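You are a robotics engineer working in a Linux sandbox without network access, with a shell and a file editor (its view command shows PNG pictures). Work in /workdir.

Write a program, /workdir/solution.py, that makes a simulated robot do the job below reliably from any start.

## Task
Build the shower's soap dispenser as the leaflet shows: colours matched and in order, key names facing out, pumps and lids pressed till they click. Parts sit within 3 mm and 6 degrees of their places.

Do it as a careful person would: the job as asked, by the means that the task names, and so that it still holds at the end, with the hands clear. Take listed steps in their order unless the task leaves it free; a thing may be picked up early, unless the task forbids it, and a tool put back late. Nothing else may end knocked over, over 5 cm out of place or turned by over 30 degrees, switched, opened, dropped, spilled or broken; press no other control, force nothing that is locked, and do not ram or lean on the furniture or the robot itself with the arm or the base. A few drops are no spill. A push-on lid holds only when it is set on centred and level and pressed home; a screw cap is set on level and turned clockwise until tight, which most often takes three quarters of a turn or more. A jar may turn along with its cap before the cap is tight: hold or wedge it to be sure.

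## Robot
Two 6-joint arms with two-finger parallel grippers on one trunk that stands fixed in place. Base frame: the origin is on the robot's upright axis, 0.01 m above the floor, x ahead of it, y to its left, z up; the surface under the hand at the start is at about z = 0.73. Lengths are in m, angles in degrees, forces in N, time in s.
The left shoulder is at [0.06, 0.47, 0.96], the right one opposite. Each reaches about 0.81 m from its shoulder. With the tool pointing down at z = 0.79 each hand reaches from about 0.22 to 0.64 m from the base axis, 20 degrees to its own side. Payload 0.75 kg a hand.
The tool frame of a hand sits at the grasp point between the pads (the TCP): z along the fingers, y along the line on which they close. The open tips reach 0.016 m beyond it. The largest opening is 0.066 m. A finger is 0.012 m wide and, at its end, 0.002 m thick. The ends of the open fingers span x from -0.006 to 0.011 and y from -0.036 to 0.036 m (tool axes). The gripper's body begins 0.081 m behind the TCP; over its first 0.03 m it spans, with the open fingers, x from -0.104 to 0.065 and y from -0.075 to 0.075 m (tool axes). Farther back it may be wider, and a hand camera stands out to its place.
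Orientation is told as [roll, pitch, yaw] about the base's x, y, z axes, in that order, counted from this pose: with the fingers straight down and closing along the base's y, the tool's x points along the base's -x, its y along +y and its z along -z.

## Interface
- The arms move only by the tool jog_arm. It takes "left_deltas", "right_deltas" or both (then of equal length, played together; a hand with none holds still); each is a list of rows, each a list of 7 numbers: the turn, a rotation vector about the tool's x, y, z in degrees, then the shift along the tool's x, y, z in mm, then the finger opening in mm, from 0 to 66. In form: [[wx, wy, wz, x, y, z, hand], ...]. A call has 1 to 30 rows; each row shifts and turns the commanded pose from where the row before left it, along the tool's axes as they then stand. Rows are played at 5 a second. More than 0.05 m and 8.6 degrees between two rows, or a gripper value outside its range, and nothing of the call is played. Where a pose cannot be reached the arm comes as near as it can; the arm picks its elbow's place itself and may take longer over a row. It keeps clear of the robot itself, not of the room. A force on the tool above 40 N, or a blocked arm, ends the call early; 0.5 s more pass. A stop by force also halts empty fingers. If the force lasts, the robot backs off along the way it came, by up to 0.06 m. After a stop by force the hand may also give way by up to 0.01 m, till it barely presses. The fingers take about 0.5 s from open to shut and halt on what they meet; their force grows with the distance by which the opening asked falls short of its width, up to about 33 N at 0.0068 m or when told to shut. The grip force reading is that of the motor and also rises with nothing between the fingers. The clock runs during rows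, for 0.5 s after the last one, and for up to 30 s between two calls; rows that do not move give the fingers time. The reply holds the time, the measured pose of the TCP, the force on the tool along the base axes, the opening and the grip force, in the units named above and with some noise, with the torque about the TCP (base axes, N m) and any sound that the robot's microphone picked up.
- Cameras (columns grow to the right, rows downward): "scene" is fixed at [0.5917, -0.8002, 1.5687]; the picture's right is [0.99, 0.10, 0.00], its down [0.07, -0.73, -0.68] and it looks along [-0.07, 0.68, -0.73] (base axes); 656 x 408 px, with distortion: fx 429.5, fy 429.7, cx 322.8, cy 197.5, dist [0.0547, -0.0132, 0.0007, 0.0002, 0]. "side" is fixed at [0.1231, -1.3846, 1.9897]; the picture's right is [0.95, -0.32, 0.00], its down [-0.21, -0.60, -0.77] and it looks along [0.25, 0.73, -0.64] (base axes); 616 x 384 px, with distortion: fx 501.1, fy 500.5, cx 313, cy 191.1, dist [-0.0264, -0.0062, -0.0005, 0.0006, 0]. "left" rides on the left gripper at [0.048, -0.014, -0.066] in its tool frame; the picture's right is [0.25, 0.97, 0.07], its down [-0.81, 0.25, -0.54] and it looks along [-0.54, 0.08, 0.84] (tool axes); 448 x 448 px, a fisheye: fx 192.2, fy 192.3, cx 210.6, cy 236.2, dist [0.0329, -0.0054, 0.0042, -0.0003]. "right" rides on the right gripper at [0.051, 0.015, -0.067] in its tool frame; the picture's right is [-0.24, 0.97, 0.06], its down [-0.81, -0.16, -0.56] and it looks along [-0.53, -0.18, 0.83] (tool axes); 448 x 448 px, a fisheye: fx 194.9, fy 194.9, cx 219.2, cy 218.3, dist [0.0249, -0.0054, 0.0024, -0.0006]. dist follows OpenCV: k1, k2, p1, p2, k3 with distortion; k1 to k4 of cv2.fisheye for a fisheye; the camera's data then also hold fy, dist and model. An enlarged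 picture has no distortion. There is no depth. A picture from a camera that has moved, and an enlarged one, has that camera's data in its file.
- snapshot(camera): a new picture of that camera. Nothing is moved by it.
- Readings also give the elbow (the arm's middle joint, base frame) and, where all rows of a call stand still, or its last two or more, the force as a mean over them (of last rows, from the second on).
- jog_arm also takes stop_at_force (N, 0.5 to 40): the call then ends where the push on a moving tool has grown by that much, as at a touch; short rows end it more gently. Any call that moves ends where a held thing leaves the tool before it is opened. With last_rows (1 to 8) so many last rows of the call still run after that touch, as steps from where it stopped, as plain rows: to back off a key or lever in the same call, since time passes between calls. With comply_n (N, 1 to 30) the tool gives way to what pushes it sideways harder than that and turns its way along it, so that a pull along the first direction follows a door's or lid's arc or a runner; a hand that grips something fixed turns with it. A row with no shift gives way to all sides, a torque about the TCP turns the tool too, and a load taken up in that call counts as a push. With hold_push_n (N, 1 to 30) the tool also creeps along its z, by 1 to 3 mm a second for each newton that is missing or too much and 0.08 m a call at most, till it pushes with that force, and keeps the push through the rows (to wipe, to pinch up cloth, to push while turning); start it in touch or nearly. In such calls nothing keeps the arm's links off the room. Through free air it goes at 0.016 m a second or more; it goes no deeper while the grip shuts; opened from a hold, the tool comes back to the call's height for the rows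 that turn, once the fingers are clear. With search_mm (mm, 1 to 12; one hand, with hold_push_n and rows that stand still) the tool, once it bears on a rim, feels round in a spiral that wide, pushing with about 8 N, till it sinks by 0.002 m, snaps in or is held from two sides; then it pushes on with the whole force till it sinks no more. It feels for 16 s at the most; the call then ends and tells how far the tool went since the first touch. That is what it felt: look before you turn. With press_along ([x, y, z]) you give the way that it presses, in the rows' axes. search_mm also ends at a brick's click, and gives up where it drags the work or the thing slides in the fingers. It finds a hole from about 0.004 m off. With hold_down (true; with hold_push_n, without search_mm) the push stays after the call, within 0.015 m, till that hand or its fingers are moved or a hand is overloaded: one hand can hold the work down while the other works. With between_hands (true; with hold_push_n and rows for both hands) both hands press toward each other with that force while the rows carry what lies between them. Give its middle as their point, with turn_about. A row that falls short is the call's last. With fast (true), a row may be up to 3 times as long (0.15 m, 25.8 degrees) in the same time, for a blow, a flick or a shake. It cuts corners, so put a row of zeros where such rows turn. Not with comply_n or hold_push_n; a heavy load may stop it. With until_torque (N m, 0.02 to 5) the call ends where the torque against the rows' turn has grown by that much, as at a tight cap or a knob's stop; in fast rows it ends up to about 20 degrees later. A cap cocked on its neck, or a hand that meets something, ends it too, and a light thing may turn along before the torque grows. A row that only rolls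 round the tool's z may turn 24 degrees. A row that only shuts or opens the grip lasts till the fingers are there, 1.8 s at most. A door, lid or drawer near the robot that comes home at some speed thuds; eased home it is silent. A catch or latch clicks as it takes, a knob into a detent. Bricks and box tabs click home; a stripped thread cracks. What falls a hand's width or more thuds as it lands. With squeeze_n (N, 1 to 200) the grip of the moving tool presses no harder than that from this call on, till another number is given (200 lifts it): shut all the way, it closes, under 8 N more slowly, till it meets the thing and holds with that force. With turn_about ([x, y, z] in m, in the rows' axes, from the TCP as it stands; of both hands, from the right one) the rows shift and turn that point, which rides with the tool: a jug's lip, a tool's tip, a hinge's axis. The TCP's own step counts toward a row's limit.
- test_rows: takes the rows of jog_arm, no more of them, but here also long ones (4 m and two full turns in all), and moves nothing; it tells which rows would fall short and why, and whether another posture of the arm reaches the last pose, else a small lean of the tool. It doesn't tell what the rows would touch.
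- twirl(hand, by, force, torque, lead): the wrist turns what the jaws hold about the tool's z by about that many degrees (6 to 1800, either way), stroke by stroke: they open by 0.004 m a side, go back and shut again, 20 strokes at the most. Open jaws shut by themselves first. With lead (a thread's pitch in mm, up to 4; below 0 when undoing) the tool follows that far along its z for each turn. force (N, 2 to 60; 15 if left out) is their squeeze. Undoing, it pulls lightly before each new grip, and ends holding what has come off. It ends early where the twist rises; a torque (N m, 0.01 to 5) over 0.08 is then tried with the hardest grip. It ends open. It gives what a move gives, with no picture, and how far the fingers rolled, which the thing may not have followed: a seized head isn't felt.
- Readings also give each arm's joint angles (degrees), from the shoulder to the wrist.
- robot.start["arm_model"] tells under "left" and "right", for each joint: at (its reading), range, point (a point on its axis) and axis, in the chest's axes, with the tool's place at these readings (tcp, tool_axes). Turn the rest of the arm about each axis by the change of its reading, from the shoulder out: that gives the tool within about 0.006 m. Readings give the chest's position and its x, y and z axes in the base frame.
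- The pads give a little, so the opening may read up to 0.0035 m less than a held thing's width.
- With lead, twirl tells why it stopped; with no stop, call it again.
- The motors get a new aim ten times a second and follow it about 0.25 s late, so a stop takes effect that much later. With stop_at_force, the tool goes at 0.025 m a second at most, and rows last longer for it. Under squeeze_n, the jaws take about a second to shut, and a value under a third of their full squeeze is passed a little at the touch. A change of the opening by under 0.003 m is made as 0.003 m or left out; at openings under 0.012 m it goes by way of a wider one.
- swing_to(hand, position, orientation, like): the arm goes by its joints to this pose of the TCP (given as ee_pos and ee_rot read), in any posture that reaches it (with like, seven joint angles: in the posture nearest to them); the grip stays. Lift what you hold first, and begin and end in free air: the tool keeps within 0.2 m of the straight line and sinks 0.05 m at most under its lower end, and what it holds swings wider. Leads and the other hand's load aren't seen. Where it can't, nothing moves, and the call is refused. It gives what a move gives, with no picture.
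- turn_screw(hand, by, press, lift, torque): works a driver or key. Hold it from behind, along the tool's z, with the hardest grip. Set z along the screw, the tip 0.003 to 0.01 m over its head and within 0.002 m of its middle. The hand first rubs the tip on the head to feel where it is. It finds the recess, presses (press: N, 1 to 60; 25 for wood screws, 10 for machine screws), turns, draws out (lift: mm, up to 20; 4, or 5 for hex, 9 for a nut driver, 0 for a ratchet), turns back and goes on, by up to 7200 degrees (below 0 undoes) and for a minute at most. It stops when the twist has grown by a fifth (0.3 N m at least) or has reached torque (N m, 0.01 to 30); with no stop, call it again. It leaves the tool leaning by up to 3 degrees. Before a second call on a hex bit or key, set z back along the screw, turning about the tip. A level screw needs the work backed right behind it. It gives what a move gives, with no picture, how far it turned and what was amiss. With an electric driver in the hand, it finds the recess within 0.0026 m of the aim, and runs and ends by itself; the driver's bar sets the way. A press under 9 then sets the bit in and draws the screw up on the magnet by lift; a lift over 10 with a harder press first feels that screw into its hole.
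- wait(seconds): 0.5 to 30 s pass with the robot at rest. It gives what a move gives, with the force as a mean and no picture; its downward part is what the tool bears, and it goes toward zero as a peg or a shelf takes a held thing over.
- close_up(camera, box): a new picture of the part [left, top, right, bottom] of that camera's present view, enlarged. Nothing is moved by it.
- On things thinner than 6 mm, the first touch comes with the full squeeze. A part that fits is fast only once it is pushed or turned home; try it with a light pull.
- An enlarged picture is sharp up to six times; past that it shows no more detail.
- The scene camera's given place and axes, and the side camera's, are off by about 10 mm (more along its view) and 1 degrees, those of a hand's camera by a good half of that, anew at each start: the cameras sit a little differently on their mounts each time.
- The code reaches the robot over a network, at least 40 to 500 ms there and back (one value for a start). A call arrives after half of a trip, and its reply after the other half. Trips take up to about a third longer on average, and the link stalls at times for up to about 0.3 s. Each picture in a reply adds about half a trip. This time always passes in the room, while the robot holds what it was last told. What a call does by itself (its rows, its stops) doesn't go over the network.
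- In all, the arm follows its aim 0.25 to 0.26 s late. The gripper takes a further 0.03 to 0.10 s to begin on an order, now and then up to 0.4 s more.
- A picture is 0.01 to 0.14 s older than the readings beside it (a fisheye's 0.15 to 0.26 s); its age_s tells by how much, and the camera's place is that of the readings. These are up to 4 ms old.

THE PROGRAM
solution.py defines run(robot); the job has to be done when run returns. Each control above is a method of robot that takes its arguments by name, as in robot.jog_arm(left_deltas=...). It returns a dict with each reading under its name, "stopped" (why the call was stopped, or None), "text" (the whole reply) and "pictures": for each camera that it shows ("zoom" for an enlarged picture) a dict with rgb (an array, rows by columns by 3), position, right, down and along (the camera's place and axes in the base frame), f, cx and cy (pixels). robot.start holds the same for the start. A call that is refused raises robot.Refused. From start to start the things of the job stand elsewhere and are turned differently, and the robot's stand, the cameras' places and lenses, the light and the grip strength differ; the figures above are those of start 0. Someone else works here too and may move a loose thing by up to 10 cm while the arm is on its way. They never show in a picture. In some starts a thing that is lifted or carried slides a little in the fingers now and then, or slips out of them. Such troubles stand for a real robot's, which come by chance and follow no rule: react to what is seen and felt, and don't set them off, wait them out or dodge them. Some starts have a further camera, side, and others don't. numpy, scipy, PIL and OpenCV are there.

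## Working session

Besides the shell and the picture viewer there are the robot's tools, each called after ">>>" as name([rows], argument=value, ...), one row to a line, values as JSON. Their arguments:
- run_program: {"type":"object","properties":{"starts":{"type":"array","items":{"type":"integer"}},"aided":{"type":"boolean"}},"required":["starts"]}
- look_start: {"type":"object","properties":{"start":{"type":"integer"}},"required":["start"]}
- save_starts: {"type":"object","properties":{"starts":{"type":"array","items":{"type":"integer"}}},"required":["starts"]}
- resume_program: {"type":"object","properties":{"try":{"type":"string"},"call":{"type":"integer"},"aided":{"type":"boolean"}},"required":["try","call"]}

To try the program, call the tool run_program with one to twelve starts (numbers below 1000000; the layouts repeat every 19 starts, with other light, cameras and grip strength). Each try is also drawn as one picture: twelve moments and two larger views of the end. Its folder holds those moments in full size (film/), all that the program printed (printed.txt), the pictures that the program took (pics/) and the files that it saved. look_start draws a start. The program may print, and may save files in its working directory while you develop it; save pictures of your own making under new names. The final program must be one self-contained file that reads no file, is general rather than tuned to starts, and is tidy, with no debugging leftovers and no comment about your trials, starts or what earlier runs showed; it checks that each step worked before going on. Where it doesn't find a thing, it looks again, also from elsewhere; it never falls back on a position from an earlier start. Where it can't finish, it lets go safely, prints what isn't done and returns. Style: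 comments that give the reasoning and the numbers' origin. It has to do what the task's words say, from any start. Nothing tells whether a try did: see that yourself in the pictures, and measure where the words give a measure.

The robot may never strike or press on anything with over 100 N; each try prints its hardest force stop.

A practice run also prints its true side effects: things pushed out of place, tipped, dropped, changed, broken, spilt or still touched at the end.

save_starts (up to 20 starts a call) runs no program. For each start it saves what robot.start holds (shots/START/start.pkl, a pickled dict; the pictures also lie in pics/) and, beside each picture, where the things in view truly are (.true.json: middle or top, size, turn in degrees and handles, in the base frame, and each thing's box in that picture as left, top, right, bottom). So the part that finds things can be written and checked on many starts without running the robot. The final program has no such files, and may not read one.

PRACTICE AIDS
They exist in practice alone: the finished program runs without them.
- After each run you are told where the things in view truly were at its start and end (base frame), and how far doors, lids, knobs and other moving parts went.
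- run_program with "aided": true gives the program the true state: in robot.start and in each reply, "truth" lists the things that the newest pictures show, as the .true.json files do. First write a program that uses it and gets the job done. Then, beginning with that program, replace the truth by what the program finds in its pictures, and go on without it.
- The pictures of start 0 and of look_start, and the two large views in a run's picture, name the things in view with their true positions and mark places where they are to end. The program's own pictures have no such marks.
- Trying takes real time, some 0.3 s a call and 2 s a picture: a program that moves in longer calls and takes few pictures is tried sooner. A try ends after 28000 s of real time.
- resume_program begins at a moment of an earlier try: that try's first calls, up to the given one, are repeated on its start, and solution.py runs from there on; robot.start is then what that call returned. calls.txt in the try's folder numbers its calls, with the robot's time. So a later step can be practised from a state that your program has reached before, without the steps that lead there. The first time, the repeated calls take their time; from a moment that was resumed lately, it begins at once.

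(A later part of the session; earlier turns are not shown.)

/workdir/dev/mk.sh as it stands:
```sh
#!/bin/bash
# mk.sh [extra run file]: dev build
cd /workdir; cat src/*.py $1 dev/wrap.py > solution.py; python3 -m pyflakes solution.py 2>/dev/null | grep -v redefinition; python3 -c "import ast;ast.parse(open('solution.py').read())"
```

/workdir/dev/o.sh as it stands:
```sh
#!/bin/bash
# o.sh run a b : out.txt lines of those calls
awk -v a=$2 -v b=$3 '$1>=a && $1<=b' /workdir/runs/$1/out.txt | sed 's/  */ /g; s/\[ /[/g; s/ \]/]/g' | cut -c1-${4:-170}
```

View /workdir/pics/a1.png

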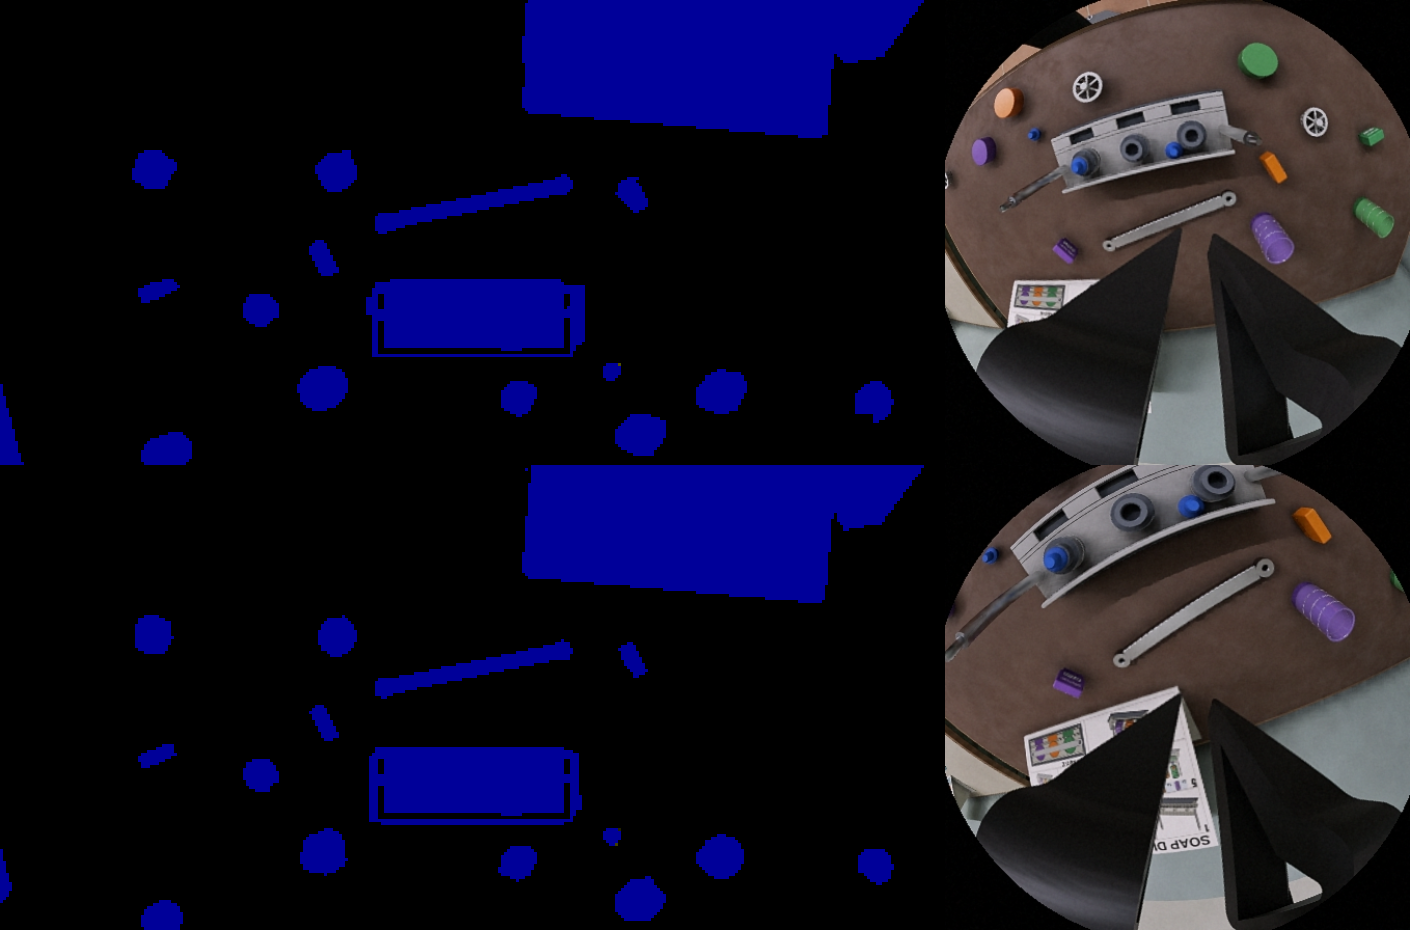

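```bash
cd /workdir && dev/mk.sh; cat dev/replay.py; ls dev; dev/o.sh 030_start125 530 640 200; df -h . | tail -1; du -sh runs
```

```text
"""replay a recorded run offline: from replay import *; robot=Replay(dir)"""
import os
os.environ.update(OMP_NUM_THREADS="1",OPENBLAS_NUM_THREADS="1")
import pickle,cv2,numpy as np,glob,os,sys
from util import sheet,save
def records(d):
    f=open(d+'/log.pkl','rb')
    while True:
        try: yield pickle.load(f)
        except (EOFError,pickle.UnpicklingError): return
def thaw(r):
    if isinstance(r,dict): r=dict(r,pictures={c:dict(p,rgb=cv2.imdecode(p['rgb'],1)) for c,p in r['pictures'].items()})
    return r
class End(BaseException): pass
class Replay:
    class Refused(Exception): pass
    def __init__(s,d,stop=None):
        s.it=records(d); s.start=thaw(next(s.it)[2]); s.n=0; s.stop=stop; s.truth=s.start.get('truth'); s.clock=0
    def __getattr__(s,name):
        if name.startswith('__'): raise AttributeError(name)
        def call(**kw):
            if s.n==s.stop: raise End('stop')
            try: n,k,r=next(s.it)
            except StopIteration: raise End('end of log')
            s.n+=1
            if n!=name or k.get('camera')!=kw.get('camera'): raise End(f'diverged at {s.n}: {name} {kw.get("camera")} vs {n} {k.get("camera")}')
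            if isinstance(r,str): raise s.Refused(r)
            s.truth=r.get('truth') or s.truth; s.clock=r.get('clock',s.clock)
            return thaw(r)
        return call
def source(): return ''.join(open(f).read() for f in sorted(glob.glob('/workdir/src/*.py')))
def load_src(g,text=None):
    p='/tmp/src_%d.py'%os.getpid(); text=text or source(); open(p,'w').write(text); exec(compile(text,p,'exec'),g)
def draw(view,ss,up=1):
    im=cv2.resize(view.rgb,None,fx=up,fy=up,interpolation=cv2.INTER_CUBIC)
    for s in ss:
        if s.view is not view: continue
        s.search(4); e,w=s.misfit(0)
        for p,k in zip(s.pixels,w): cv2.circle(im,tuple(int(v) for v in np.round(((p+.5)*up-.5)*16)),14,(0,255,0) if k>.2 else (255,0,0),-1,cv2.LINE_AA,4)
    return im
np.set_printoptions(suppress=True,linewidth=200,legacy='1.25')
def load_all(g):
    """src with keep/restore from the wrapper"""
    w=open('/workdir/dev/wrap.py').read(); load_src(g,source()+w[:w.index('_run = run')])
class Pool:
    """answers pictures from a log by the nearest box (arms stand still)"""
    class Refused(Exception): pass
    def __init__(s,d,first,last=10**6):
        s.pics=[(i,k,r) for i,(n,k,r) in enumerate(records(d)) if first<=i<=last and n in('close_up','snapshot')]; s.n=0
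    def close_up(s,camera,box):
        c=[(abs(np.subtract(k['box'],box)).sum(),i,r) for i,k,r in s.pics if k['camera']==camera and 'box' in k]
        if c and min(c)[0]<.8*(box[2]-box[0]): return thaw(min(c)[2])
        r=[r for i,k,r in s.pics if k['camera']==camera and 'box' not in k][-1]
        return dict(pictures=dict(zoom=thaw(r)['pictures'][camera]))
    def get(s,room,n):
        i,k,r=next(p for p in s.pics if p[0]==n); return room.lens(k['camera'],list(thaw(r)['pictures'].values())[0])
def load_run(g,d):
    """the run's own code, muted, and its replay"""
    src=open(f'/workdir/runs/{d}/solution.py').read(); load_src(g,src[:src.index('_run = run')])
    g['_rec']=r=Replay('/workdir/runs/'+d); os.chdir('/tmp'); g['show']=g['keep']=g['print']=lambda *a,**k:0
    return r
import builtins; P=builtins.print
c10.txt
c4.txt
cal0.pkl
cal10.pkl
cal4.pkl
carve.npy
dims.py
dims2.py
dims3.py
ed.py
go.sh
lib0.py
mk.sh
models0.py
o.sh
replay.py
s1.py
s2.py
s3.py
sol012.py
src_bak1
st.py
state.txt
t1.py
t10.py
t11.py
t12.py
t13.py
t14.py
t15.py
t16.py
t17.py
t18.py
t19.py
t2.py
t20.py
t21.py
t22.py
t23.py
t24.py
t25.py
t26.py
t3.py
t30.py
t31.py
t32.py
t33.py
t4.py
t40.py
t41.py
t42.py
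t43.py
t44.py
t45.py
t5.py
t6.py
t7.py
t8.py
t9.py
tr.py
util.py
v1.py
v2.py
v3.py
v4.py
v5.py
wrap.py
x1.py
x2.py
x3.py
x4.py
x5.py
x6.py
x7.py
530 plan blue valve 2.8 moves 1 left grip 4 [0.3 0.5]
540 blue valve found [-0.2 0.1 0. -0.3 0.2 1.2] 0.91
545 grip [-0.3 -0.1 -0.] [0.1 -0.1 -0. -0.5 0.1 0.1] -1.1
549 TEXT heard: thud
549 TEXT stopped in row 13 (left hand): the held thing left the tool; the commanded pose is now the measured one
550 ! Setback: the left arm was stopped: stopped in row 13 (left hand): the held thing left the tool; the commanded pose is now the measured one 550
551 ! Setback: the blue valve has slipped out of the fingers 551
567 best fit blue valve [0.28 0.31 0.34 0.31 0.35 0.36 0.38] [-7.4 9.3 -13.1 1.4 -7. 5.1]
/dev/vda        252G   12G   70G  15% /
9.8G	runs
```

```bash
cd /workdir && for s in 120 121 122 123 124 126 127; do echo == $s; grep -h -E "Setback|identify|Not done|Done|best fit" runs/030_start$s/out.txt | awk '$1>240' | cut -c1-190 | head -24; done; cat dev/ed.py
```

```text
== 120
402 best fit blue valve [0.71 0.75 0.71 0.71 0.7  0.73 0.73] [ 0.1 -0.3  9.2  0.1 -0.  -0. ]
406 best fit blue valve [0.72 0.71 0.69 0.71 0.68 0.66 0.71] [ 0.3 -0.2 -5.6  0.   0.   0. ]
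574 ! Setback: EMULATED slip of orange key at [  1. -38.  68.] 574
586 best fit orange key [0.7  0.83 0.83 0.83 0.71 0.83 0.83] [  2.4  -0.    0.6  -0.7   0.5 -10.6]
654 ! Setback: EMULATED slip of purple key at [203. -68. 131.] 654
655 ! Setback: the purple key has slipped out of the fingers 655
675 identify purple 0.97 [ 0.411 -0.329  0.735] ['right', 'scene'] [(0.88, 'key', 87), (0.88, 'key', -92), (0.6, 'key', 85)]
702 best fit purple key [0.83 0.82 0.81 0.81 0.83 0.81 0.83] [-1.3 -3.5  2.   1.  -1.5 -2.3]
1149 best fit purple lid [0.9  0.9  0.91 0.9  0.91 0.91 0.89] [-0.1 -0.2 -0.8 -0.1  0.3  0.4]
1153 ! Setback: EMULATED slip of purple lid at [-169. -149.   48.] 1153
1154 ! Setback: the purple lid has slipped out of the fingers 1154
1174 identify purple 0.97 [0.381 0.083 0.735] ['left', 'side'] [(0.92, 'lid', 0), (0.88, 'lid', 0), (0.22, 'lid', -142), (0.22, 'lid', -143), (0.19, 'lid', -78)]
1187 best fit purple lid [0.78 0.78 0.82 0.79 0.77 0.8  0.76] [ 0.2  1.   3.5 -0.2  0.9 -0.1]
1192 best fit purple lid [0.86 0.88 0.87 0.88 0.88 0.89 0.89] [-0.4 -1.  -3.7  0.3 -1.1 -0.7]
1217 best fit purple lid [0.84 0.84 0.85 0.85 0.85 0.83 0.84] [ 1.3  1.9 -1.6  0.1 -0.2  0. ]
1223 best fit purple lid [0.87 0.88 0.87 0.88 0.75 0.88 0.88] [-0.9 -1.2 -4.6 -0.8  0.2 -0.6]
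1427 ! Setback: the purple lid does not go into its seat 1427
1439 best fit purple lid [0.86 0.86 0.79 0.88 0.88 0.87 0.88] [-0.1  0.6  0.2 -0.   0.1  0.7]
1462 ! Setback: EMULATED slip of purple lid at [177.  44. 218.] 1462
1463 ! Setback: the purple lid has slipped out of the fingers 1463
1483 identify purple 0.98 [ 0.539 -0.22   0.735] ['right', 'scene'] [(0.94, 'lid', 0), (0.93, 'lid', 0), (0.43, 'lid', -23), (0.43, 'lid', -24)]
1495 best fit purple lid [0.92 0.92 0.88 0.92 0.92 0.92 0.92] [ 0.6  0.4 -0.5 -0.2 -0.  -0.2]
1500 best fit purple lid [0.89 0.88 0.87 0.89 0.88 0.86 0.89] [-0.2 -0.   0.3 -0.4  0.2 -0.4]
1520 best fit purple lid [0.93 0.93 0.94 0.93 0.93 0.94 0.92] [ 0.3  0.3 13.3 -0.5 -0.1 -0.4]
== 121
350 ! Setback: EMULATED slip of grey pump at [-197.  255.   47.] 350
351 ! Setback: the grey pump has slipped out of the fingers 351
371 identify grey 0.97 [0.725 0.412 0.744] ['left', 'scene'] [(0.67, 'pump', 44), (0.27, 'pump', 0), (0.26, 'pump', -57)]
393 best fit grey pump [0.89 0.88 0.89 0.89 0.89 0.88 0.88] [ 0.5 -0.3  6.3 -0.2 -0.5 -0.1]
468 best fit blue valve [0.8  0.79 0.81 0.8  0.79 0.8  0.8 ] [ 0.   2.1 10.6  0.6  0.8 -2.2]
599 ! Setback: EMULATED slip of green key at [147. -66. 173.] 599
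600 ! Setback: the green key has slipped out of the fingers 600
620 identify green 0.97 [0.362 0.148 0.744] ['left', 'scene'] [(0.76, 'key', 26), (0.76, 'key', -153), (0.75, 'key', 26), (0.59, 'key', -153), (0.57, 'key', 26)]
635 best fit green key [0.9  0.92 0.9  0.91 0.92 0.92 0.9 ] [-10.8  -0.   -0.7  -0.9  -2.5   0.9]
648 ! Setback: the green key could not be carried anywhere in that grip 648
666 identify green 0.98 [0.366 0.148 0.744] ['left', 'scene'] [(0.72, 'key', 25), (0.72, 'key', -154), (0.71, 'key', 24), (0.52, 'key', 25), (0.52, 'key', -154)]
680 best fit green key [0.91 0.91 0.91 0.91 0.89 0.91 0.89] [-11.5   0.2  -1.2  -0.7  -3.5   1.1]
689 best fit green key [0.86 0.81 0.8  0.83 0.76 0.79 0.8 ] [-5.3  0.1  2.4 -0.  -1.2  0.6]
724 best fit green key [0.82 0.8  0.82 0.82 0.71 0.71 0.72] [-2.4  1.5 -0.4 -1.5 -1.9 -2. ]
728 ! Setback: EMULATED slip of green key at [246. -59.  47.] 728
729 ! Setback: the green key has slipped out of the fingers 729
750 identify green 0.98 [ 0.393 -0.006  0.744] ['right', 'scene'] [(0.86, 'key', 22), (0.85, 'key', 22), (0.74, 'key', 22), (0.72, 'key', 22)]
865 best fit purple key [0.76 0.76 0.78 0.76 0.73 0.78 0.73] [-1.6  0.9  0.5 -0.1 -1.  -0.3]
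1085 ! Setback: EMULATED slip of grey strainer at [372. 151. 137.] 1085
1086 ! Setback: the grey strainer has slipped out of the fingers 1086
1106 identify grey 0.77 [ 0.59  -0.141  0.744] ['right', 'side'] [(0.67, 'strainer', 109), (0.66, 'strainer', 112), (0.64, 'strainer', 117), (0.64, 'strainer', -172), (0.62, 'strainer', -168
1112 ! Setback: the grey strainer is not where it was 1112
1128 identify grey 0.78 [ 0.59  -0.141  0.744] ['right', 'scene'] [(0.66, 'strainer', 49), (0.64, 'strainer', 139), (0.64, 'strainer', 56), (0.64, 'strainer', 41), (0.62, 'strainer', 132)]
1141 ! Setback: the fingers shut to 46 mm, which does not fit the grey strainer 1141
== 122
242 identify grey 0.97 [ 0.404 -0.462  0.74 ] ['right', 'side'] [(0.72, 'pump', 155), (0.72, 'pump', 154), (0.26, 'pump', 0), (0.23, 'pump', 0)]
363 ! Setback: EMULATED slip of grey pump at [463.  -5.  62.] 363
364 ! Setback: the grey pump has slipped out of the fingers 364
385 identify grey 0.98 [ 0.499 -0.474  0.74 ] ['right', 'side'] [(0.31, 'pump', 0), (0.3, 'pump', 0), (0.28, 'pump', -138), (0.25, 'pump', 22), (0.23, 'pump', -150)]
390 identify grey 0.7 [ 0.473 -0.492  0.74 ] ['right', 'side'] [(0.32, 'pump', 0), (0.32, 'pump', -137), (0.31, 'pump', 0), (0.31, 'pump', -141), (0.28, 'pump', -143)]
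395 identify grey 0.92 [ 0.38  -0.203  0.74 ] ['right', 'side'] [(0.0, 'pump', 169), (0.0, 'pump', 25), (0.0, 'pump', -10), (0.0, 'pump', -145), (0.0, 'pump', -166)]
403 identify grey 0.31 [0.483 0.182 0.74 ] ['left', 'scene'] [(0.14, 'pump', 29), (0.13, 'pump', -145), (0.12, 'pump', 17), (0.12, 'pump', -8), (0.1, 'pump', 37)]
412 identify grey 0.11 [ 0.513 -0.447  0.74 ] ['right', 'side'] [(0.31, 'pump', 0), (0.3, 'pump', 0), (0.27, 'pump', -139), (0.26, 'pump', -135), (0.23, 'pump', -154)]
418 identify grey 0.53 [ 0.759 -0.23   0.74 ] ['right', 'scene'] [(0.13, 'pump', 85), (0.1, 'pump', 0), (0.1, 'pump', -104), (0.09, 'pump', -118), (0.0, 'pump', 0)]
424 identify grey 0.94 [ 0.413 -0.098  0.74 ] ['right', 'left'] [(0.2, 'pump', 0), (0.14, 'pump', 0), (0.13, 'pump', -94), (0.11, 'pump', -93), (0.1, 'pump', -102)]
466 identify grey 0.99 [ 0.495 -0.477  0.74 ] ['right', 'side'] [(0.39, 'pump', 132), (0.39, 'pump', 130), (0.29, 'pump', 0), (0.28, 'pump', 0), (0.26, 'pump', 22)]
471 identify grey 0.5 [ 0.52  -0.459  0.74 ] ['right', 'side'] [(0.36, 'pump', 131), (0.35, 'pump', 129), (0.3, 'pump', 0), (0.29, 'pump', 0), (0.28, 'pump', -51)]
476 identify grey 0.92 [ 0.368 -0.21   0.74 ] ['right', 'left'] [(0.0, 'pump', -117), (0.0, 'pump', -131), (0.0, 'pump', -147), (0.0, 'pump', -152), (0.0, 'pump', -153)]
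481 identify grey 0.0 [ 0.466 -0.487  0.74 ] ['right', 'side'] [(0.3, 'pump', 131), (0.3, 'pump', -139), (0.29, 'pump', 0), (0.28, 'pump', 0), (0.28, 'pump', -138)]
486 identify grey 0.98 [ 0.424 -0.102  0.74 ] ['right', 'left'] [(0.14, 'pump', 0), (0.12, 'pump', -105), (0.11, 'pump', -78), (0.1, 'pump', -88), (0.0, 'pump', 0)]
527 identify grey 0.99 [ 0.499 -0.474  0.74 ] ['right', 'side'] [(0.36, 'pump', 132), (0.36, 'pump', 129), (0.31, 'pump', -47), (0.29, 'pump', 0), (0.27, 'pump', 0)]
532 identify grey 0.72 [ 0.473 -0.492  0.74 ] ['right', 'side'] [(0.29, 'pump', 132), (0.29, 'pump', 0), (0.28, 'pump', 135), (0.28, 'pump', 0), (0.27, 'pump', -136)]
537 identify grey 0.1 [ 0.513 -0.447  0.74 ] ['right', 'side'] [(0.37, 'pump', 130), (0.37, 'pump', 128), (0.31, 'pump', 0), (0.29, 'pump', 0), (0.29, 'pump', -50)]
542 identify grey 0.44 [ 0.38  -0.203  0.74 ] ['right', 'side'] [(0.0, 'pump', 177), (0.0, 'pump', 167), (0.0, 'pump', 159), (0.0, 'pump', -6), (0.0, 'pump', -9)]
551 identify grey 0.17 [0.356 0.196 0.74 ] ['left', 'scene'] [(0.2, 'pump', -92), (0.19, 'pump', -85), (0.0, 'pump', 100), (0.0, 'pump', 78), (0.0, 'pump', -74)]
556 identify grey 0.0 [0.494 0.121 0.74 ] ['left', 'scene'] [(0.21, 'pump', -93), (0.19, 'pump', -91), (0.17, 'pump', 75), (0.0, 'pump', -10), (0.0, 'pump', -15)]
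562 identify grey 0.6 [0.765 0.296 0.74 ] ['left', 'side'] [(0.0, 'pump', 137), (0.0, 'pump', 129), (0.0, 'pump', -40), (0.0, 'pump', -45), (0.0, 'pump', -52)]
562 ! Setback: no further pump is to be seen 562
574 identify grey 0.96 [ 0.499 -0.474  0.74 ] ['right', 'side'] [(0.31, 'pump', 0), (0.29, 'pump', 0), (0.27, 'pump', -141), (0.26, 'pump', 41), (0.26, 'pump', -137)]
== 123
246 best fit grey pump [0.89 0.89 0.9  0.91 0.9  0.91 0.9 ] [ 1.1  1.4 -2.9 -0.6 -0.9  0. ]
271 ! Setback: EMULATED slip of grey pump at [410.  26.  45.] 271
272 ! Setback: the grey pump has slipped out of the fingers 272
292 identify grey 0.98 [ 0.512 -0.455  0.736] ['right', 'scene'] [(0.86, 'pump', 0), (0.55, 'pump', 0), (0.0, 'pump', 29), (0.0, 'pump', 21), (0.0, 'pump', 19)]
414 best fit grey pump [0.81 0.82 0.83 0.85 0.63 0.81 0.84] [-0.4 -1.1  5.4  0.6  0.5 -0.2]
860 best fit purple tank [0.92 0.91 0.91 0.91 0.92 0.89 0.91] [-0.7  0.2 -1.9 -0.2 -0.4 -1.5]
925 ! Setback: EMULATED slip of grey strainer at [-490.  -41.  138.] 925
926 ! Setback: the grey strainer has slipped out of the fingers 926
946 identify grey 0.97 [0.566 0.48  0.736] ['left', 'scene'] [(0.85, 'strainer', 0), (0.6, 'strainer', 115), (0.6, 'strainer', 105), (0.58, 'strainer', 123), (0.58, 'strainer', 100)]
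964 ! Setback: EMULATED slip of grey strainer at [-281.   43.  206.] 964
965 ! Setback: the grey strainer has slipped out of the fingers 965
985 identify grey 0.96 [0.682 0.256 0.736] ['left', 'scene'] [(0.84, 'strainer', 0), (0.54, 'strainer', 88), (0.51, 'strainer', 170), (0.49, 'strainer', 70), (0.49, 'strainer', 61)]
1226 ! Setback: EMULATED slip of purple lid at [496. -79.  39.] 1226
1227 ! Setback: the purple lid has slipped out of the fingers 1227
1248 identify purple 0.98 [ 0.365 -0.518  0.736] ['right', 'scene'] [(0.93, 'lid', 0), (0.9, 'lid', 0), (0.27, 'lid', -143), (0.24, 'lid', -141), (0.23, 'lid', -152)]
1262 best fit purple lid [0.8  0.7  0.83 0.65 0.71 0.66 0.67] [-1.8 -0.3 -1.4 -0.5 -1.6 -1.6]
1268 best fit purple lid [0.89 0.9  0.89 0.89 0.9  0.9  0.9 ] [  1.2  -0.1 -16.8   0.9   1.2   1.5]
1289 best fit purple lid [0.92 0.91 0.9  0.88 0.88 0.92 0.89] [ 0.   0.8 -0.5 -0.5 -0.3 -0.7]
1294 best fit purple lid [0.89 0.89 0.9  0.9  0.89 0.9  0.89] [  0.3  -0.6 -14.8   0.4   0.1  -0.1]
1315 best fit purple lid [0.8  0.81 0.78 0.73 0.74 0.8  0.79] [-0.   0.3 21.4 -1.9 -0.3 -2.5]
1320 best fit purple lid [0.86 0.86 0.86 0.86 0.85 0.83 0.86] [ -0.1  -0.4 -11.1   1.7  -0.6   1.6]
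1344 best fit purple lid [0.82 0.81 0.82 0.81 0.82 0.82 0.79] [ 0.6  0.8 -0.6 -1.2 -0.1 -1.7]
1350 best fit purple lid [0.79 0.56 0.79 0.84 0.83 0.35 0.56] [-0.4 -0.8 13.   1.1 -0.1  1. ]
1552 ! Setback: the purple lid does not go into its seat 1552
== 124
257 ! Setback: EMULATED slip of grey pump at [-77.  -0. 129.] 257
258 ! Setback: the grey pump has slipped out of the fingers 258
276 best fit grey pump [0.28 0.37 0.33 0.31 0.36 0.34 0.28] [-16.2 -18.6   9.8  18.6  -6.9   6.5]
290 identify grey 0.0 [0.427 0.238 0.732] ['left', 'right'] [(0.24, 'pump', 77), (0.23, 'pump', 83), (0.23, 'pump', -90), (0.21, 'pump', -97), (0.21, 'pump', -102)]
296 identify grey 0.35 [0.367 0.876 0.732] ['left', 'scene'] [(0.18, 'pump', -96), (0.16, 'pump', -97), (0.15, 'pump', -104), (0.14, 'pump', 79), (0.14, 'pump', -86)]
302 identify grey 0.0 [0.422 0.198 0.732] ['left', 'right'] [(0.21, 'pump', 85), (0.19, 'pump', -89), (0.18, 'pump', 90), (0.18, 'pump', -96), (0.0, 'pump', 73)]
308 identify grey 0.96 [0.431 0.237 0.782] ['left', 'right'] [(0.29, 'pump', -98), (0.26, 'pump', 83), (0.26, 'pump', 79), (0.25, 'pump', 70), (0.24, 'pump', 89)]
313 identify grey 0.9 [0.482 0.344 0.782] ['left', 'scene'] [(0.32, 'pump', 172), (0.31, 'pump', 177), (0.0, 'pump', 0), (0.0, 'pump', -92), (0.0, 'pump', -96)]
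318 identify grey 0.0 [0.415 0.151 0.732] ['left', 'scene'] [(0.23, 'pump', 0), (0.22, 'pump', 96), (0.21, 'pump', 88), (0.2, 'pump', -94)]
323 identify grey 0.98 [0.426 0.198 0.782] ['left', 'right'] [(0.18, 'pump', 0), (0.17, 'pump', 177), (0.17, 'pump', 0), (0.0, 'pump', 80), (0.0, 'pump', 73)]
361 identify grey 0.94 [0.482 0.344 0.782] ['left', 'scene'] [(0.22, 'pump', 75), (0.0, 'pump', 101), (0.0, 'pump', 0), (0.0, 'pump', -95)]
366 identify grey 0.77 [0.297 0.054 0.732] ['left', 'scene'] [(0.15, 'pump', 179), (0.12, 'pump', -28), (0.12, 'pump', -38), (0.11, 'pump', 145), (0.11, 'pump', -22)]
372 identify grey 0.86 [0.513 0.335 0.782] ['left', 'scene'] [(0.32, 'pump', 0), (0.31, 'pump', 85), (0.3, 'pump', 82), (0.28, 'pump', 92), (0.0, 'pump', 0)]
377 identify grey 0.96 [0.341 0.262 0.732] ['left', 'scene'] [(0.25, 'pump', 77), (0.25, 'pump', -93), (0.22, 'pump', -95), (0.0, 'pump', 88), (0.0, 'pump', 81)]
382 identify grey 0.98 [0.419 0.057 0.732] ['left', 'scene'] [(0.0, 'pump', 75), (0.0, 'pump', 64), (0.0, 'pump', 54), (0.0, 'pump', 42), (0.0, 'pump', 35)]
387 identify grey 0.93 [0.566 0.07  0.732] ['left', 'scene'] [(0.18, 'pump', 0), (0.16, 'pump', 0), (0.12, 'pump', -6), (0.1, 'pump', -16), (0.0, 'pump', 59)]
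392 identify grey 0.99 [0.337 0.23  0.732] ['left', 'scene'] [(0.0, 'pump', 90), (0.0, 'pump', 83), (0.0, 'pump', 79), (0.0, 'pump', -88), (0.0, 'pump', -97)]
430 identify grey 0.92 [0.482 0.344 0.782] ['left', 'scene'] [(0.35, 'pump', 80), (0.3, 'pump', 0), (0.29, 'pump', 0), (0.0, 'pump', 79), (0.0, 'pump', -97)]
435 identify grey 0.82 [0.513 0.335 0.782] ['left', 'scene'] [(0.31, 'pump', 0), (0.3, 'pump', 79), (0.3, 'pump', 78), (0.26, 'pump', -96), (0.0, 'pump', 0)]
440 identify grey 0.68 [0.373 0.318 0.732] ['left', 'scene'] [(0.0, 'pump', 85), (0.0, 'pump', 69), (0.0, 'pump', 59), (0.0, 'pump', -103), (0.0, 'pump', -119)]
445 identify grey 0.89 [0.452 0.364 0.732] ['left', 'side'] [(0.31, 'pump', 73), (0.31, 'pump', 68), (0.31, 'pump', -95), (0.28, 'pump', 78), (0.0, 'pump', 0)]
450 identify grey 0.36 [0.447 0.356 0.782] ['left', 'right'] [(0.28, 'pump', -85), (0.27, 'pump', 67), (0.23, 'pump', 80), (0.2, 'pump', 83), (0.0, 'pump', -119)]
455 identify grey 0.99 [0.339 0.242 0.732] ['left', 'scene'] [(0.23, 'pump', -97), (0.0, 'pump', 86), (0.0, 'pump', 83), (0.0, 'pump', 80), (0.0, 'pump', -88)]
460 identify grey 0.63 [0.412 0.034 0.732] ['left', 'scene'] [(0.0, 'pump', 78), (0.0, 'pump', 64), (0.0, 'pump', 63), (0.0, 'pump', 50), (0.0, 'pump', 41)]
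== 126
263 identify grey 0.97 [ 0.303 -0.095  0.74 ] ['right', 'scene'] [(0.77, 'pump', 115), (0.76, 'pump', 115), (0.25, 'pump', 0)]
293 ! Setback: EMULATED slip of grey pump at [ 66.  -3. 107.] 293
294 ! Setback: the grey pump has slipped out of the fingers 294
313 best fit grey pump [0.11 0.29 0.14 0.17 0.12 0.16 0.14] [ 36.2  25.2   8.6 -15.1  14.8  20.7]
327 identify grey 0.97 [0.361 0.328 0.74 ] ['left', 'scene'] [(0.8, 'pump', -62), (0.5, 'pump', 117), (0.33, 'pump', 0), (0.31, 'pump', 0)]
439 best fit grey pump [0.42 0.54 0.54 0.55 0.56 0.52 0.42] [  3.4  -1.6 -11.5   1.    7.8   2.4]
439 ! Setback: the grey pump sits 7.2 mm and 0 degrees off 439
514 best fit grey bar [0.81 0.84 0.85 0.85 0.81 0.81 0.7 ] [-0.1  0.6  2.   0.2 -1.4 -0.8]
521 best fit grey bar [0.77 0.77 0.71 0.76 0.72 0.78 0.76] [ 1.5 -0.2  0.1 -0.3  0.6  0.5]
731 best fit blue valve [0.51 0.56 0.54 0.55 0.52 0.54 0.51] [ -1.8 -10.2   2.9  -5.1   5.1   6.9]
740 best fit blue valve [0.71 0.7  0.71 0.69 0.71 0.7  0.73] [ 0.3  3.6 -3.1  0.1 -0.1 -0.7]
807 ! Setback: EMULATED slip of blue valve at [413.  34. 127.] 807
808 ! Setback: the blue valve has slipped out of the fingers 808
828 identify blue 0.98 [ 0.495 -0.114  0.74 ] ['right', 'scene'] [(0.65, 'valve', 0), (0.46, 'valve', 166), (0.45, 'valve', 134), (0.42, 'valve', 127), (0.39, 'valve', -49)]
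846 best fit blue valve [0.84 0.81 0.82 0.82 0.79 0.78 0.82] [-0.7 -1.1 -0.   0.7  0.8 -1.8]
1244 best fit grey strainer [0.45 0.36 0.35 0.38 0.4  0.38 0.42] [ 0.  -0.  -2.7  0.  -0.  -0.1]
1244 ! Setback: the grey strainer does not show clearly between the fingers 1244
1254 best fit grey strainer [0.82 0.83 0.83 0.82 0.81 0.81 0.81] [-0.1 -0.1  0.7  0.  -0.  -0. ]
1276 ! Setback: EMULATED slip of grey strainer at [122.  22. 271.] 1276
1277 ! Setback: the grey strainer has slipped out of the fingers 1277
1297 identify grey 0.96 [ 0.704 -0.037  0.74 ] ['right', 'left'] [(0.81, 'strainer', 0), (0.65, 'strainer', 117), (0.63, 'strainer', 119), (0.63, 'strainer', 113), (0.46, 'strainer', 164)]
1297 ! Setback: no way was found to bring the grey strainer to its seat 1297
1297 ! Setback: no way was found to bring the grey strainer to its seat 1297
1297 ! Setback: no way was found to bring the grey strainer to its seat 1297
== 127
422 ! Setback: the blue valve is not where it was 422
438 identify blue 0.98 [ 0.612 -0.173  0.74 ] ['right', 'left'] [(0.81, 'valve', 0), (0.43, 'valve', 71), (0.42, 'valve', 78), (0.42, 'valve', 69), (0.38, 'valve', 101)]
454 best fit blue valve [0.75 0.74 0.75 0.75 0.74 0.75 0.72] [ 0.1 -0.1 -0.4  1.3  0.9 -1.2]
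567 best fit green key [0.84 0.84 0.84 0.84 0.84 0.84 0.84] [ 2.  -0.2 -0.9  0.   0.7  0.5]
697 best fit orange key [0.88 0.88 0.88 0.88 0.88 0.88 0.88] [ 1.4 -0.4 -0.2  0.2  0.2  0.4]
840 ! Setback: EMULATED slip of orange tank at [-267. -105.  167.] 840
841 ! Setback: the orange tank has slipped out of the fingers 841
859 identify orange 0.97 [0.326 0.471 0.74 ] ['left', 'scene'] [(0.58, 'tank', 106), (0.52, 'tank', 106), (0.51, 'tank', -73), (0.45, 'tank', -73)]
878 best fit orange tank [0.51 0.59 0.6  0.6  0.5  0.52 0.57] [ 0.5  0.4  0.9 -0.4  0.7 -6.5]
881 best fit orange tank [0.57 0.58 0.58 0.52 0.49 0.58 0.57] [ 0.   0.1 -0.3 -0.1 -0.   0. ]
892 best fit orange tank [0.35 0.4  0.33 0.34 0.36 0.33 0.35] [ 4.7  3.2 -9.3 -0.5  0.9  9.7]
892 ! Setback: the orange tank does not show in its seat 892
909 best fit orange tank [0.42 0.43 0.44 0.29 0.4  0.42 0.45] [-0.8  0.3 -7.9  1.7 -3.6  4. ]
924 identify orange 0.46 [0.539 0.181 0.74 ] ['left', 'side'] [(0.14, 'tank', 89), (0.12, 'tank', 97), (0.12, 'tank', -57), (0.1, 'tank', -59), (0.0, 'tank', 0)]
996 identify orange 0.93 [0.531 0.31  0.74 ] ['left', 'side'] [(0.0, 'tank', 86), (0.0, 'tank', 83), (0.0, 'tank', -93), (0.0, 'tank', -103)]
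996 ! Setback: no further tank is to be seen 996
1009 identify orange 0.48 [0.552 0.32  0.74 ] ['left', 'side'] [(0.0, 'tank', 92), (0.0, 'tank', 88), (0.0, 'tank', 73), (0.0, 'tank', 72), (0.0, 'tank', 65)]
1073 ! Setback: no further tank is to be seen 1073
1082 identify orange 0.48 [0.552 0.316 0.74 ] ['left', 'side'] [(0.08, 'tank', 0), (0.0, 'tank', 97), (0.0, 'tank', 91), (0.0, 'tank', 86), (0.0, 'tank', -120)]
1087 identify orange 0.93 [0.52  0.138 0.74 ] ['left', 'side'] [(0.07, 'tank', -60), (0.0, 'tank', 134), (0.0, 'tank', 41), (0.0, 'tank', 39), (0.0, 'tank', -87)]
1125 identify orange 0.96 [0.524 0.198 0.74 ] ['left', 'side'] [(0.0, 'tank', 100), (0.0, 'tank', 92), (0.0, 'tank', 80), (0.0, 'tank', 79)]
1157 ! Setback: no further tank is to be seen 1157
1167 identify orange 0.48 [0.552 0.316 0.74 ] ['left', 'side'] [(0.0, 'tank', 94), (0.0, 'tank', 88), (0.0, 'tank', 80), (0.0, 'tank', 74), (0.0, 'tank', 68)]
1231 ! Setback: no further tank is to be seen 1231
def sub(f,a,b):
    f='/workdir/'+f; s=open(f).read(); assert s.count(a)==1,(f,a,s.count(a)); open(f,'w').write(s.replace(a,b))
def span(f,a,b,new):
    """replace from the start of a to the start of b (None: the end)"""
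    f='/workdir/'+f; s=open(f).read(); assert s.count(a)==1,(f,a,s.count(a)); i=s.index(a); j=s.index(b,i+1) if b else len(s); open(f,'w').write(s[:i]+new+s[j:])
```

```bash
cd /workdir && ls runs/030_start127 | grep -E "d08[4-9]|d09[01]"; python3 dev/v5.py 030_start127 a1 400 '08[5-9]?_' ; cat dev/v5.py dev/tr.py; dev/o.sh 030_start126 395 445 170 | tail -50
```

```text
d0865_loose.jpg
d0878_best.jpg
d0878_look.jpg
d0881_best.jpg
d0881_look.jpg
d0892_best.jpg
d0892_look.jpg
d0909_best.jpg
7 4
# v5.py run out [width] patterns... : pack debug pictures
import sys,glob,cv2,numpy as np
d,out,h=sys.argv[1:4]; h=int(h); fs=sorted({f for p in sys.argv[4:] for f in glob.glob(f'/workdir/runs/{d}/d*{p}*.[jp][pn]g')})
rows=[[]]; W=1800
for f in fs:
    im=cv2.imread(f); im=cv2.resize(im,(im.shape[1]*h//im.shape[0],h),interpolation=cv2.INTER_AREA)[:,:W].copy(); cv2.putText(im,f.split('/')[-1][1:-4],(3,14),0,.5,(0,255,255),1)
    if sum(i.shape[1] for i in rows[-1])+im.shape[1]>W: rows.append([])
    rows[-1].append(im)
rows=[np.hstack(r) for r in rows if r]; W=max(r.shape[1] for r in rows)
cv2.imwrite(f'/workdir/pics/{out}.png',np.vstack([np.pad(r,((0,0),(0,W-r.shape[1]),(0,0))) for r in rows])); print(len(fs),len(rows))
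# tr.py run name a b : truth of things whose name holds this, when it changes
from replay import *
last={}
for i,(n,k,r) in enumerate(records('/workdir/runs/'+sys.argv[1])):
    if i>int(sys.argv[4]): break
    if i<int(sys.argv[3]) or isinstance(r,str): continue
    for t in r.get('truth') or []:
        if sys.argv[2] in t['name']:
            key=(t['name'],tuple(np.round(t['centre'],3)))
            if key not in last: last[key]=1; print(i,{a:b for a,b in t.items() if a not in('size','foot_top_z')})
402 grip [-0.5 0.4 0.2] [0.1 0. -0.3 -0.7 -0.4 0.4] -1.5
414 look [-2.5 -0.3 -0. 0.1 -1.2 44.5] moved [-0. 2.8 -0. 2. 0.2 2.1] [0.88] 0.43
419 look [-0.7 -0.1 -0. -0.6 -0.6 22.3] moved [0. 3.3 -0. 2.2 0.1 2.2] [0.87] 0.56
425 over [0.1 -0. -0.2 1.4 0.3 17.9]
426 lower [-0.2 -0.1 0.1 -0.7 -0.9 15.4] [-4.7 2.9 3.7]
427 lower [-0.4 -0.2 -0.3 0.6 -0.2 10.7] [1.2 -2.1 1.7]
428 lower [-0.2 0. 0.2 -0.2 -0.5 1.3] [-7.1 1.6 6.9]
429 lower [-0.5 0.1 0.1 0. -0.8 1.1] [-3.6 0.2 8.7]
430 lower [-0.7 0.1 0.4 -0. -0.9 1.1] [-9.4 1.8 10.7]
431 press 10 [-3.1 -0.1 15.6] [0.8 0.5 0.9] held
432 press 13 [-4. 1.1 17.1] [0.7 0.4 0.9] held
433 TEXT heard: snap
433 press 16 [-4.6 0.6 19.4] [0.4 0.4 -0.1] heard: snap held
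439 look [-3.2 1.8 0. -0.6 -1.3 0.7] moved [0.1 -3.7 0. -0.1 0.1 0.7] [0.75, 0.25] 0.64
439 best fit grey pump [0.42 0.54 0.54 0.55 0.56 0.52 0.42] [3.4 -1.6 -11.5 1. 7.8 2.4]
439 sits grey pump [0. -0.1 -0. -0.8 6.6 2.6]
439 ! Setback: the grey pump sits 7.2 mm and 0 degrees off 439
439 plan grey pump 4.6 moves 1 left grip 4 [0.6 2.]
```

View /workdir/pics/a1.png

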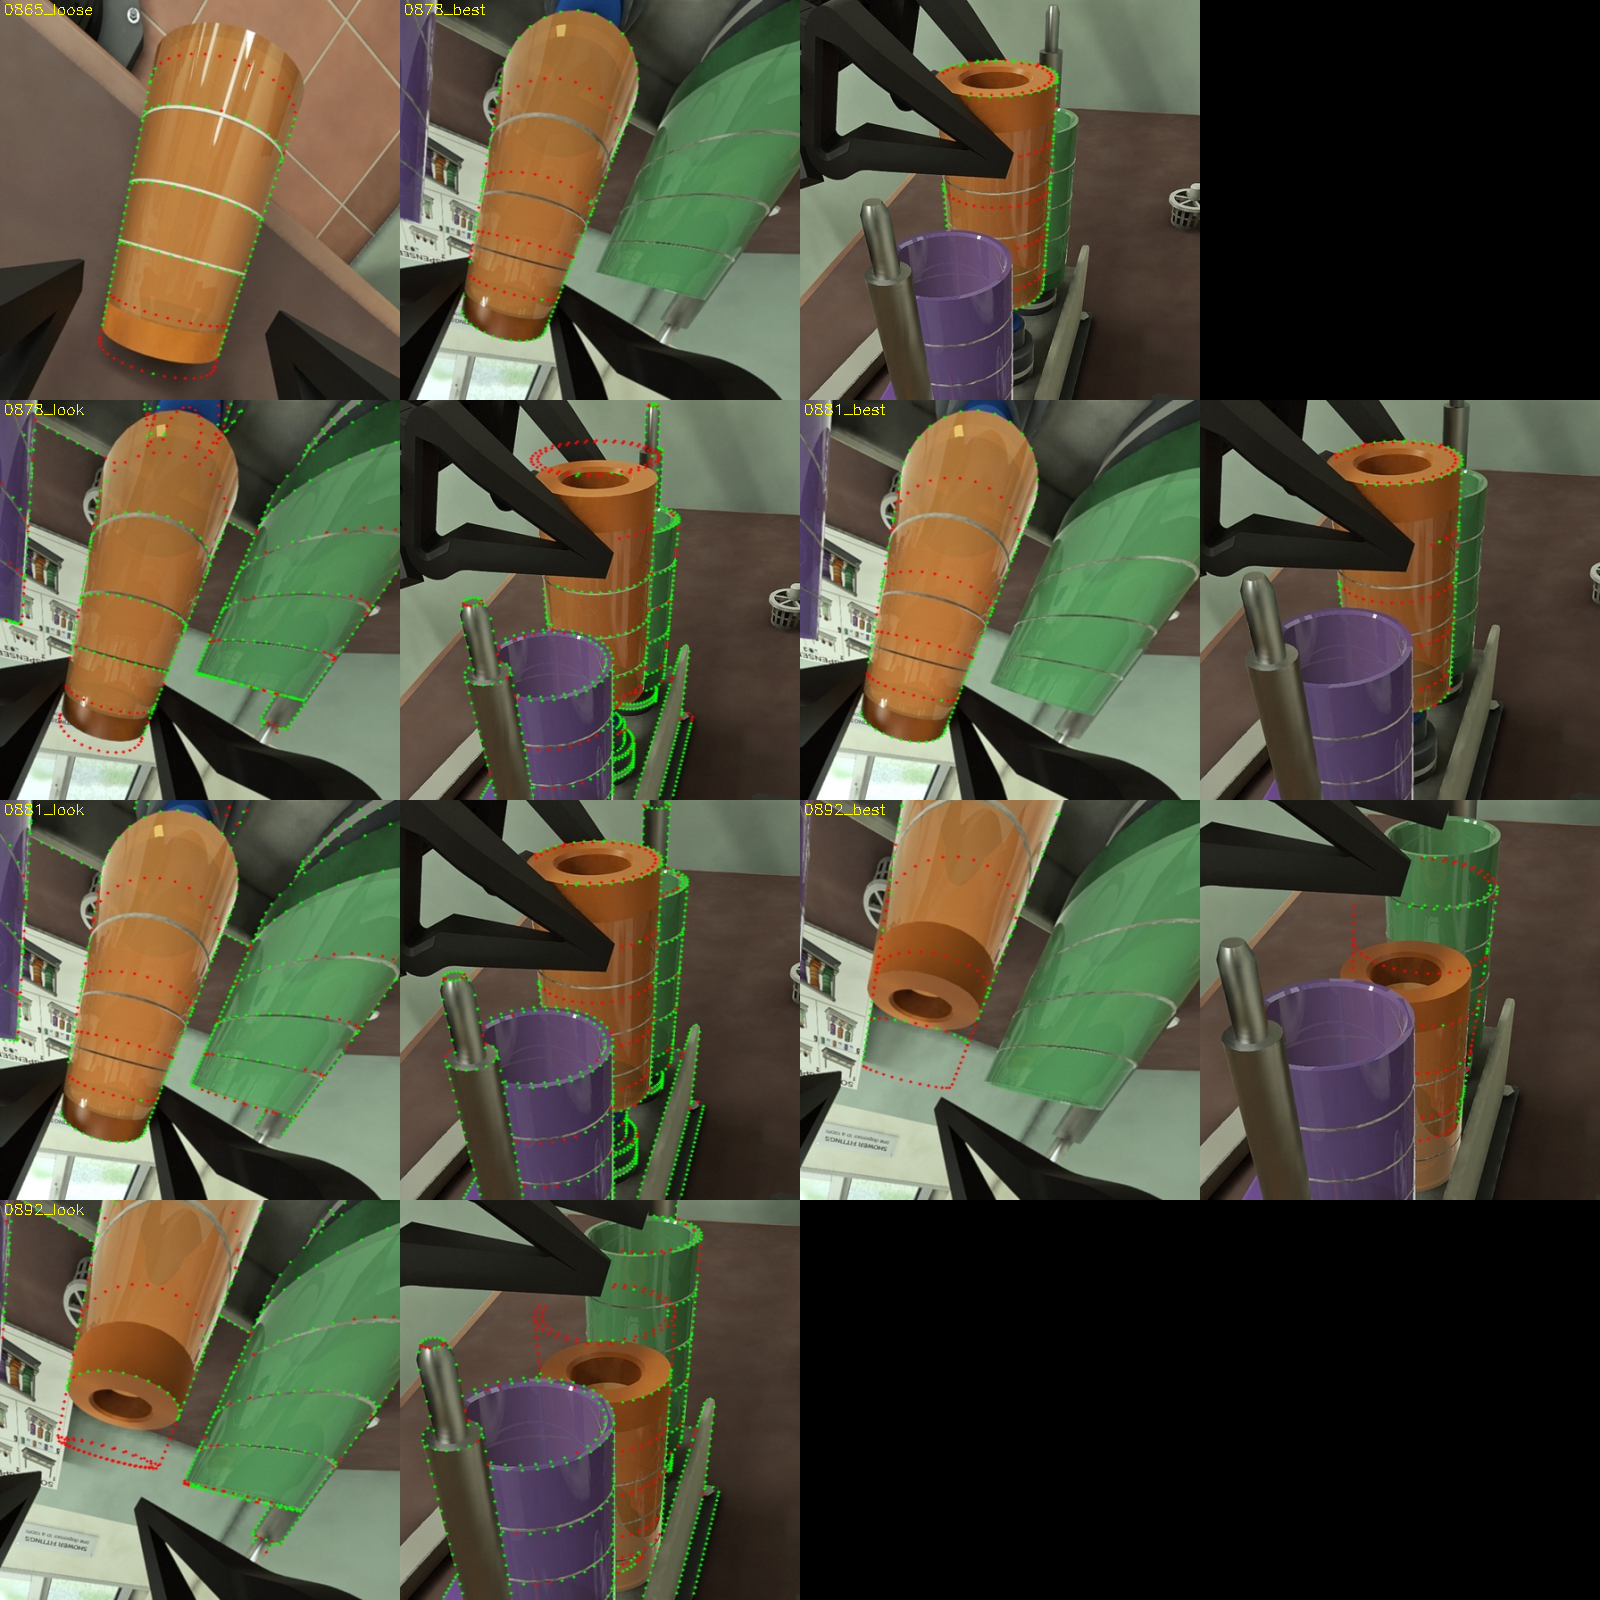

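```bash
cd /workdir && python3 dev/v5.py 030_start126 a2 400 '041[0-9]_' '043[0-9]_' '073[0-9]_' '124[0-9]_' ; dev/o.sh 030_start126 439 500 170 | head -40; dev/o.sh 030_start126 720 745 170; dev/o.sh 030_start126 1225 1256 170
```

```text
8 4
439 look [-3.2 1.8 0. -0.6 -1.3 0.7] moved [0.1 -3.7 0. -0.1 0.1 0.7] [0.75, 0.25] 0.64
439 best fit grey pump [0.42 0.54 0.54 0.55 0.56 0.52 0.42] [3.4 -1.6 -11.5 1. 7.8 2.4]
439 sits grey pump [0. -0.1 -0. -0.8 6.6 2.6]
439 ! Setback: the grey pump sits 7.2 mm and 0 degrees off 439
439 plan grey pump 4.6 moves 1 left grip 4 [0.6 2.]
452 grey pump found [0.1 0. -0. 1.3 1.8 3.1] 0.81
458 grip [0.3 0.7 0.4] [0.4 -0.1 0.1 0.3 0.2 0.6] -1.5
459 TEXT heard: pop
471 look [1.3 0.1 0. -0.3 1.8 45.2] moved [0.3 -1.2 0.3 0.7 -0.1 -1.] [0.89, 0.75] 0.86
474 look [0. -0.1 -0. -0.1 1. 21.1] moved [0.2 -1.1 0.2 0.5 -0. -0.9] [0.82, 0.67] 0.85
480 over [-0.1 0.2 -0.1 0.8 0.9 18.3]
481 lower [-0.1 -0.1 0.1 -0. -0.7 14.7] [-2. 2.5 2.2]
482 lower [-0. -0.3 -0.2 0.7 0.2 11.4] [1.4 0.4 1.8]
483 lower [-0.1 0. 0.3 0.6 -0.5 1.2] [-4.7 2.2 1.7]
484 lower [-0.3 -0.1 0.1 0.5 -0.6 0.3] [-1.9 3.1 7.6]
485 lower [-0.6 -0.2 0.1 0.4 -1. 0.] [-12.3 4.2 14.1]
486 press 10 [-4.6 3.9 14.4] [0.9 0.7 0.1] held
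487 press 13 [-5.1 4.2 16.8] [0.9 0.8 -0.2] held
488 TEXT heard: snap
488 press 16 [-2.4 2.2 18.7] [0.4 1. -0.9] heard: snap held
494 look [0.5 0. -0. 0.1 0.6 0.2] moved [-0.1 0.5 0. -0.4 0.1 0.2] [0.88, 0.87] 0.91
494 sits grey pump [0.5 0. -0. 0.1 0.6 0.2]
494 plan grey bar 8.2 moves 2 left grip 72 [3.5 0.1]
722 grip [0.6 0.1 0.9] [-0.1 -0.4 -0. 1. -0.1 1.8] -1.5
731 look [-0.2 -0.3 -0. -0.2 0.8 44.8] moved [-0.2 -0.5 0.1 0.1 -0. 0.9] [0.64, 0.2] 0.51
731 best fit blue valve [0.51 0.56 0.54 0.55 0.52 0.54 0.51] [-1.8 -10.2 2.9 -5.1 5.1 6.9]
740 look [2.1 7.4 0. 2.9 -7.5 11.5] moved [3.2 7. -1.9 -2.9 1.3 9.4] [0.56, 0.6] 0.89
740 best fit blue valve [0.71 0.7 0.71 0.69 0.71 0.7 0.73] [0.3 3.6 -3.1 0.1 -0.1 -0.7]
1230 grey strainer found [0.9 0.7 0. 0.8 -1.1 -1.] 0.88
1236 grip [-0.1 0.2 -0.5] [-0. -0.2 0.2 -0.3 0.7 -0.3] -1.4
1244 look [0.5 0.1 0. -0.1 0.3 46.1] moved [0.1 0.4 0. -0.9 0.1 0.1] [0.83, 0.16] 0.61
1244 best fit grey strainer [0.45 0.36 0.35 0.38 0.4 0.38 0.42] [0. -0. -2.7 0. -0. -0.1]
1244 ! Setback: the grey strainer does not show clearly between the fingers 1244
1246 plan grey strainer 4.0 moves 2 left grip 72 [0. 0.]
1254 best fit grey strainer [0.82 0.83 0.83 0.82 0.81 0.81 0.81] [-0.1 -0.1 0.7 0. -0. -0.]
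1256 lower [0.1 0.1 -0.1 -0.9 0.8 -0.5] [-0.7 2.3 4.3]
```

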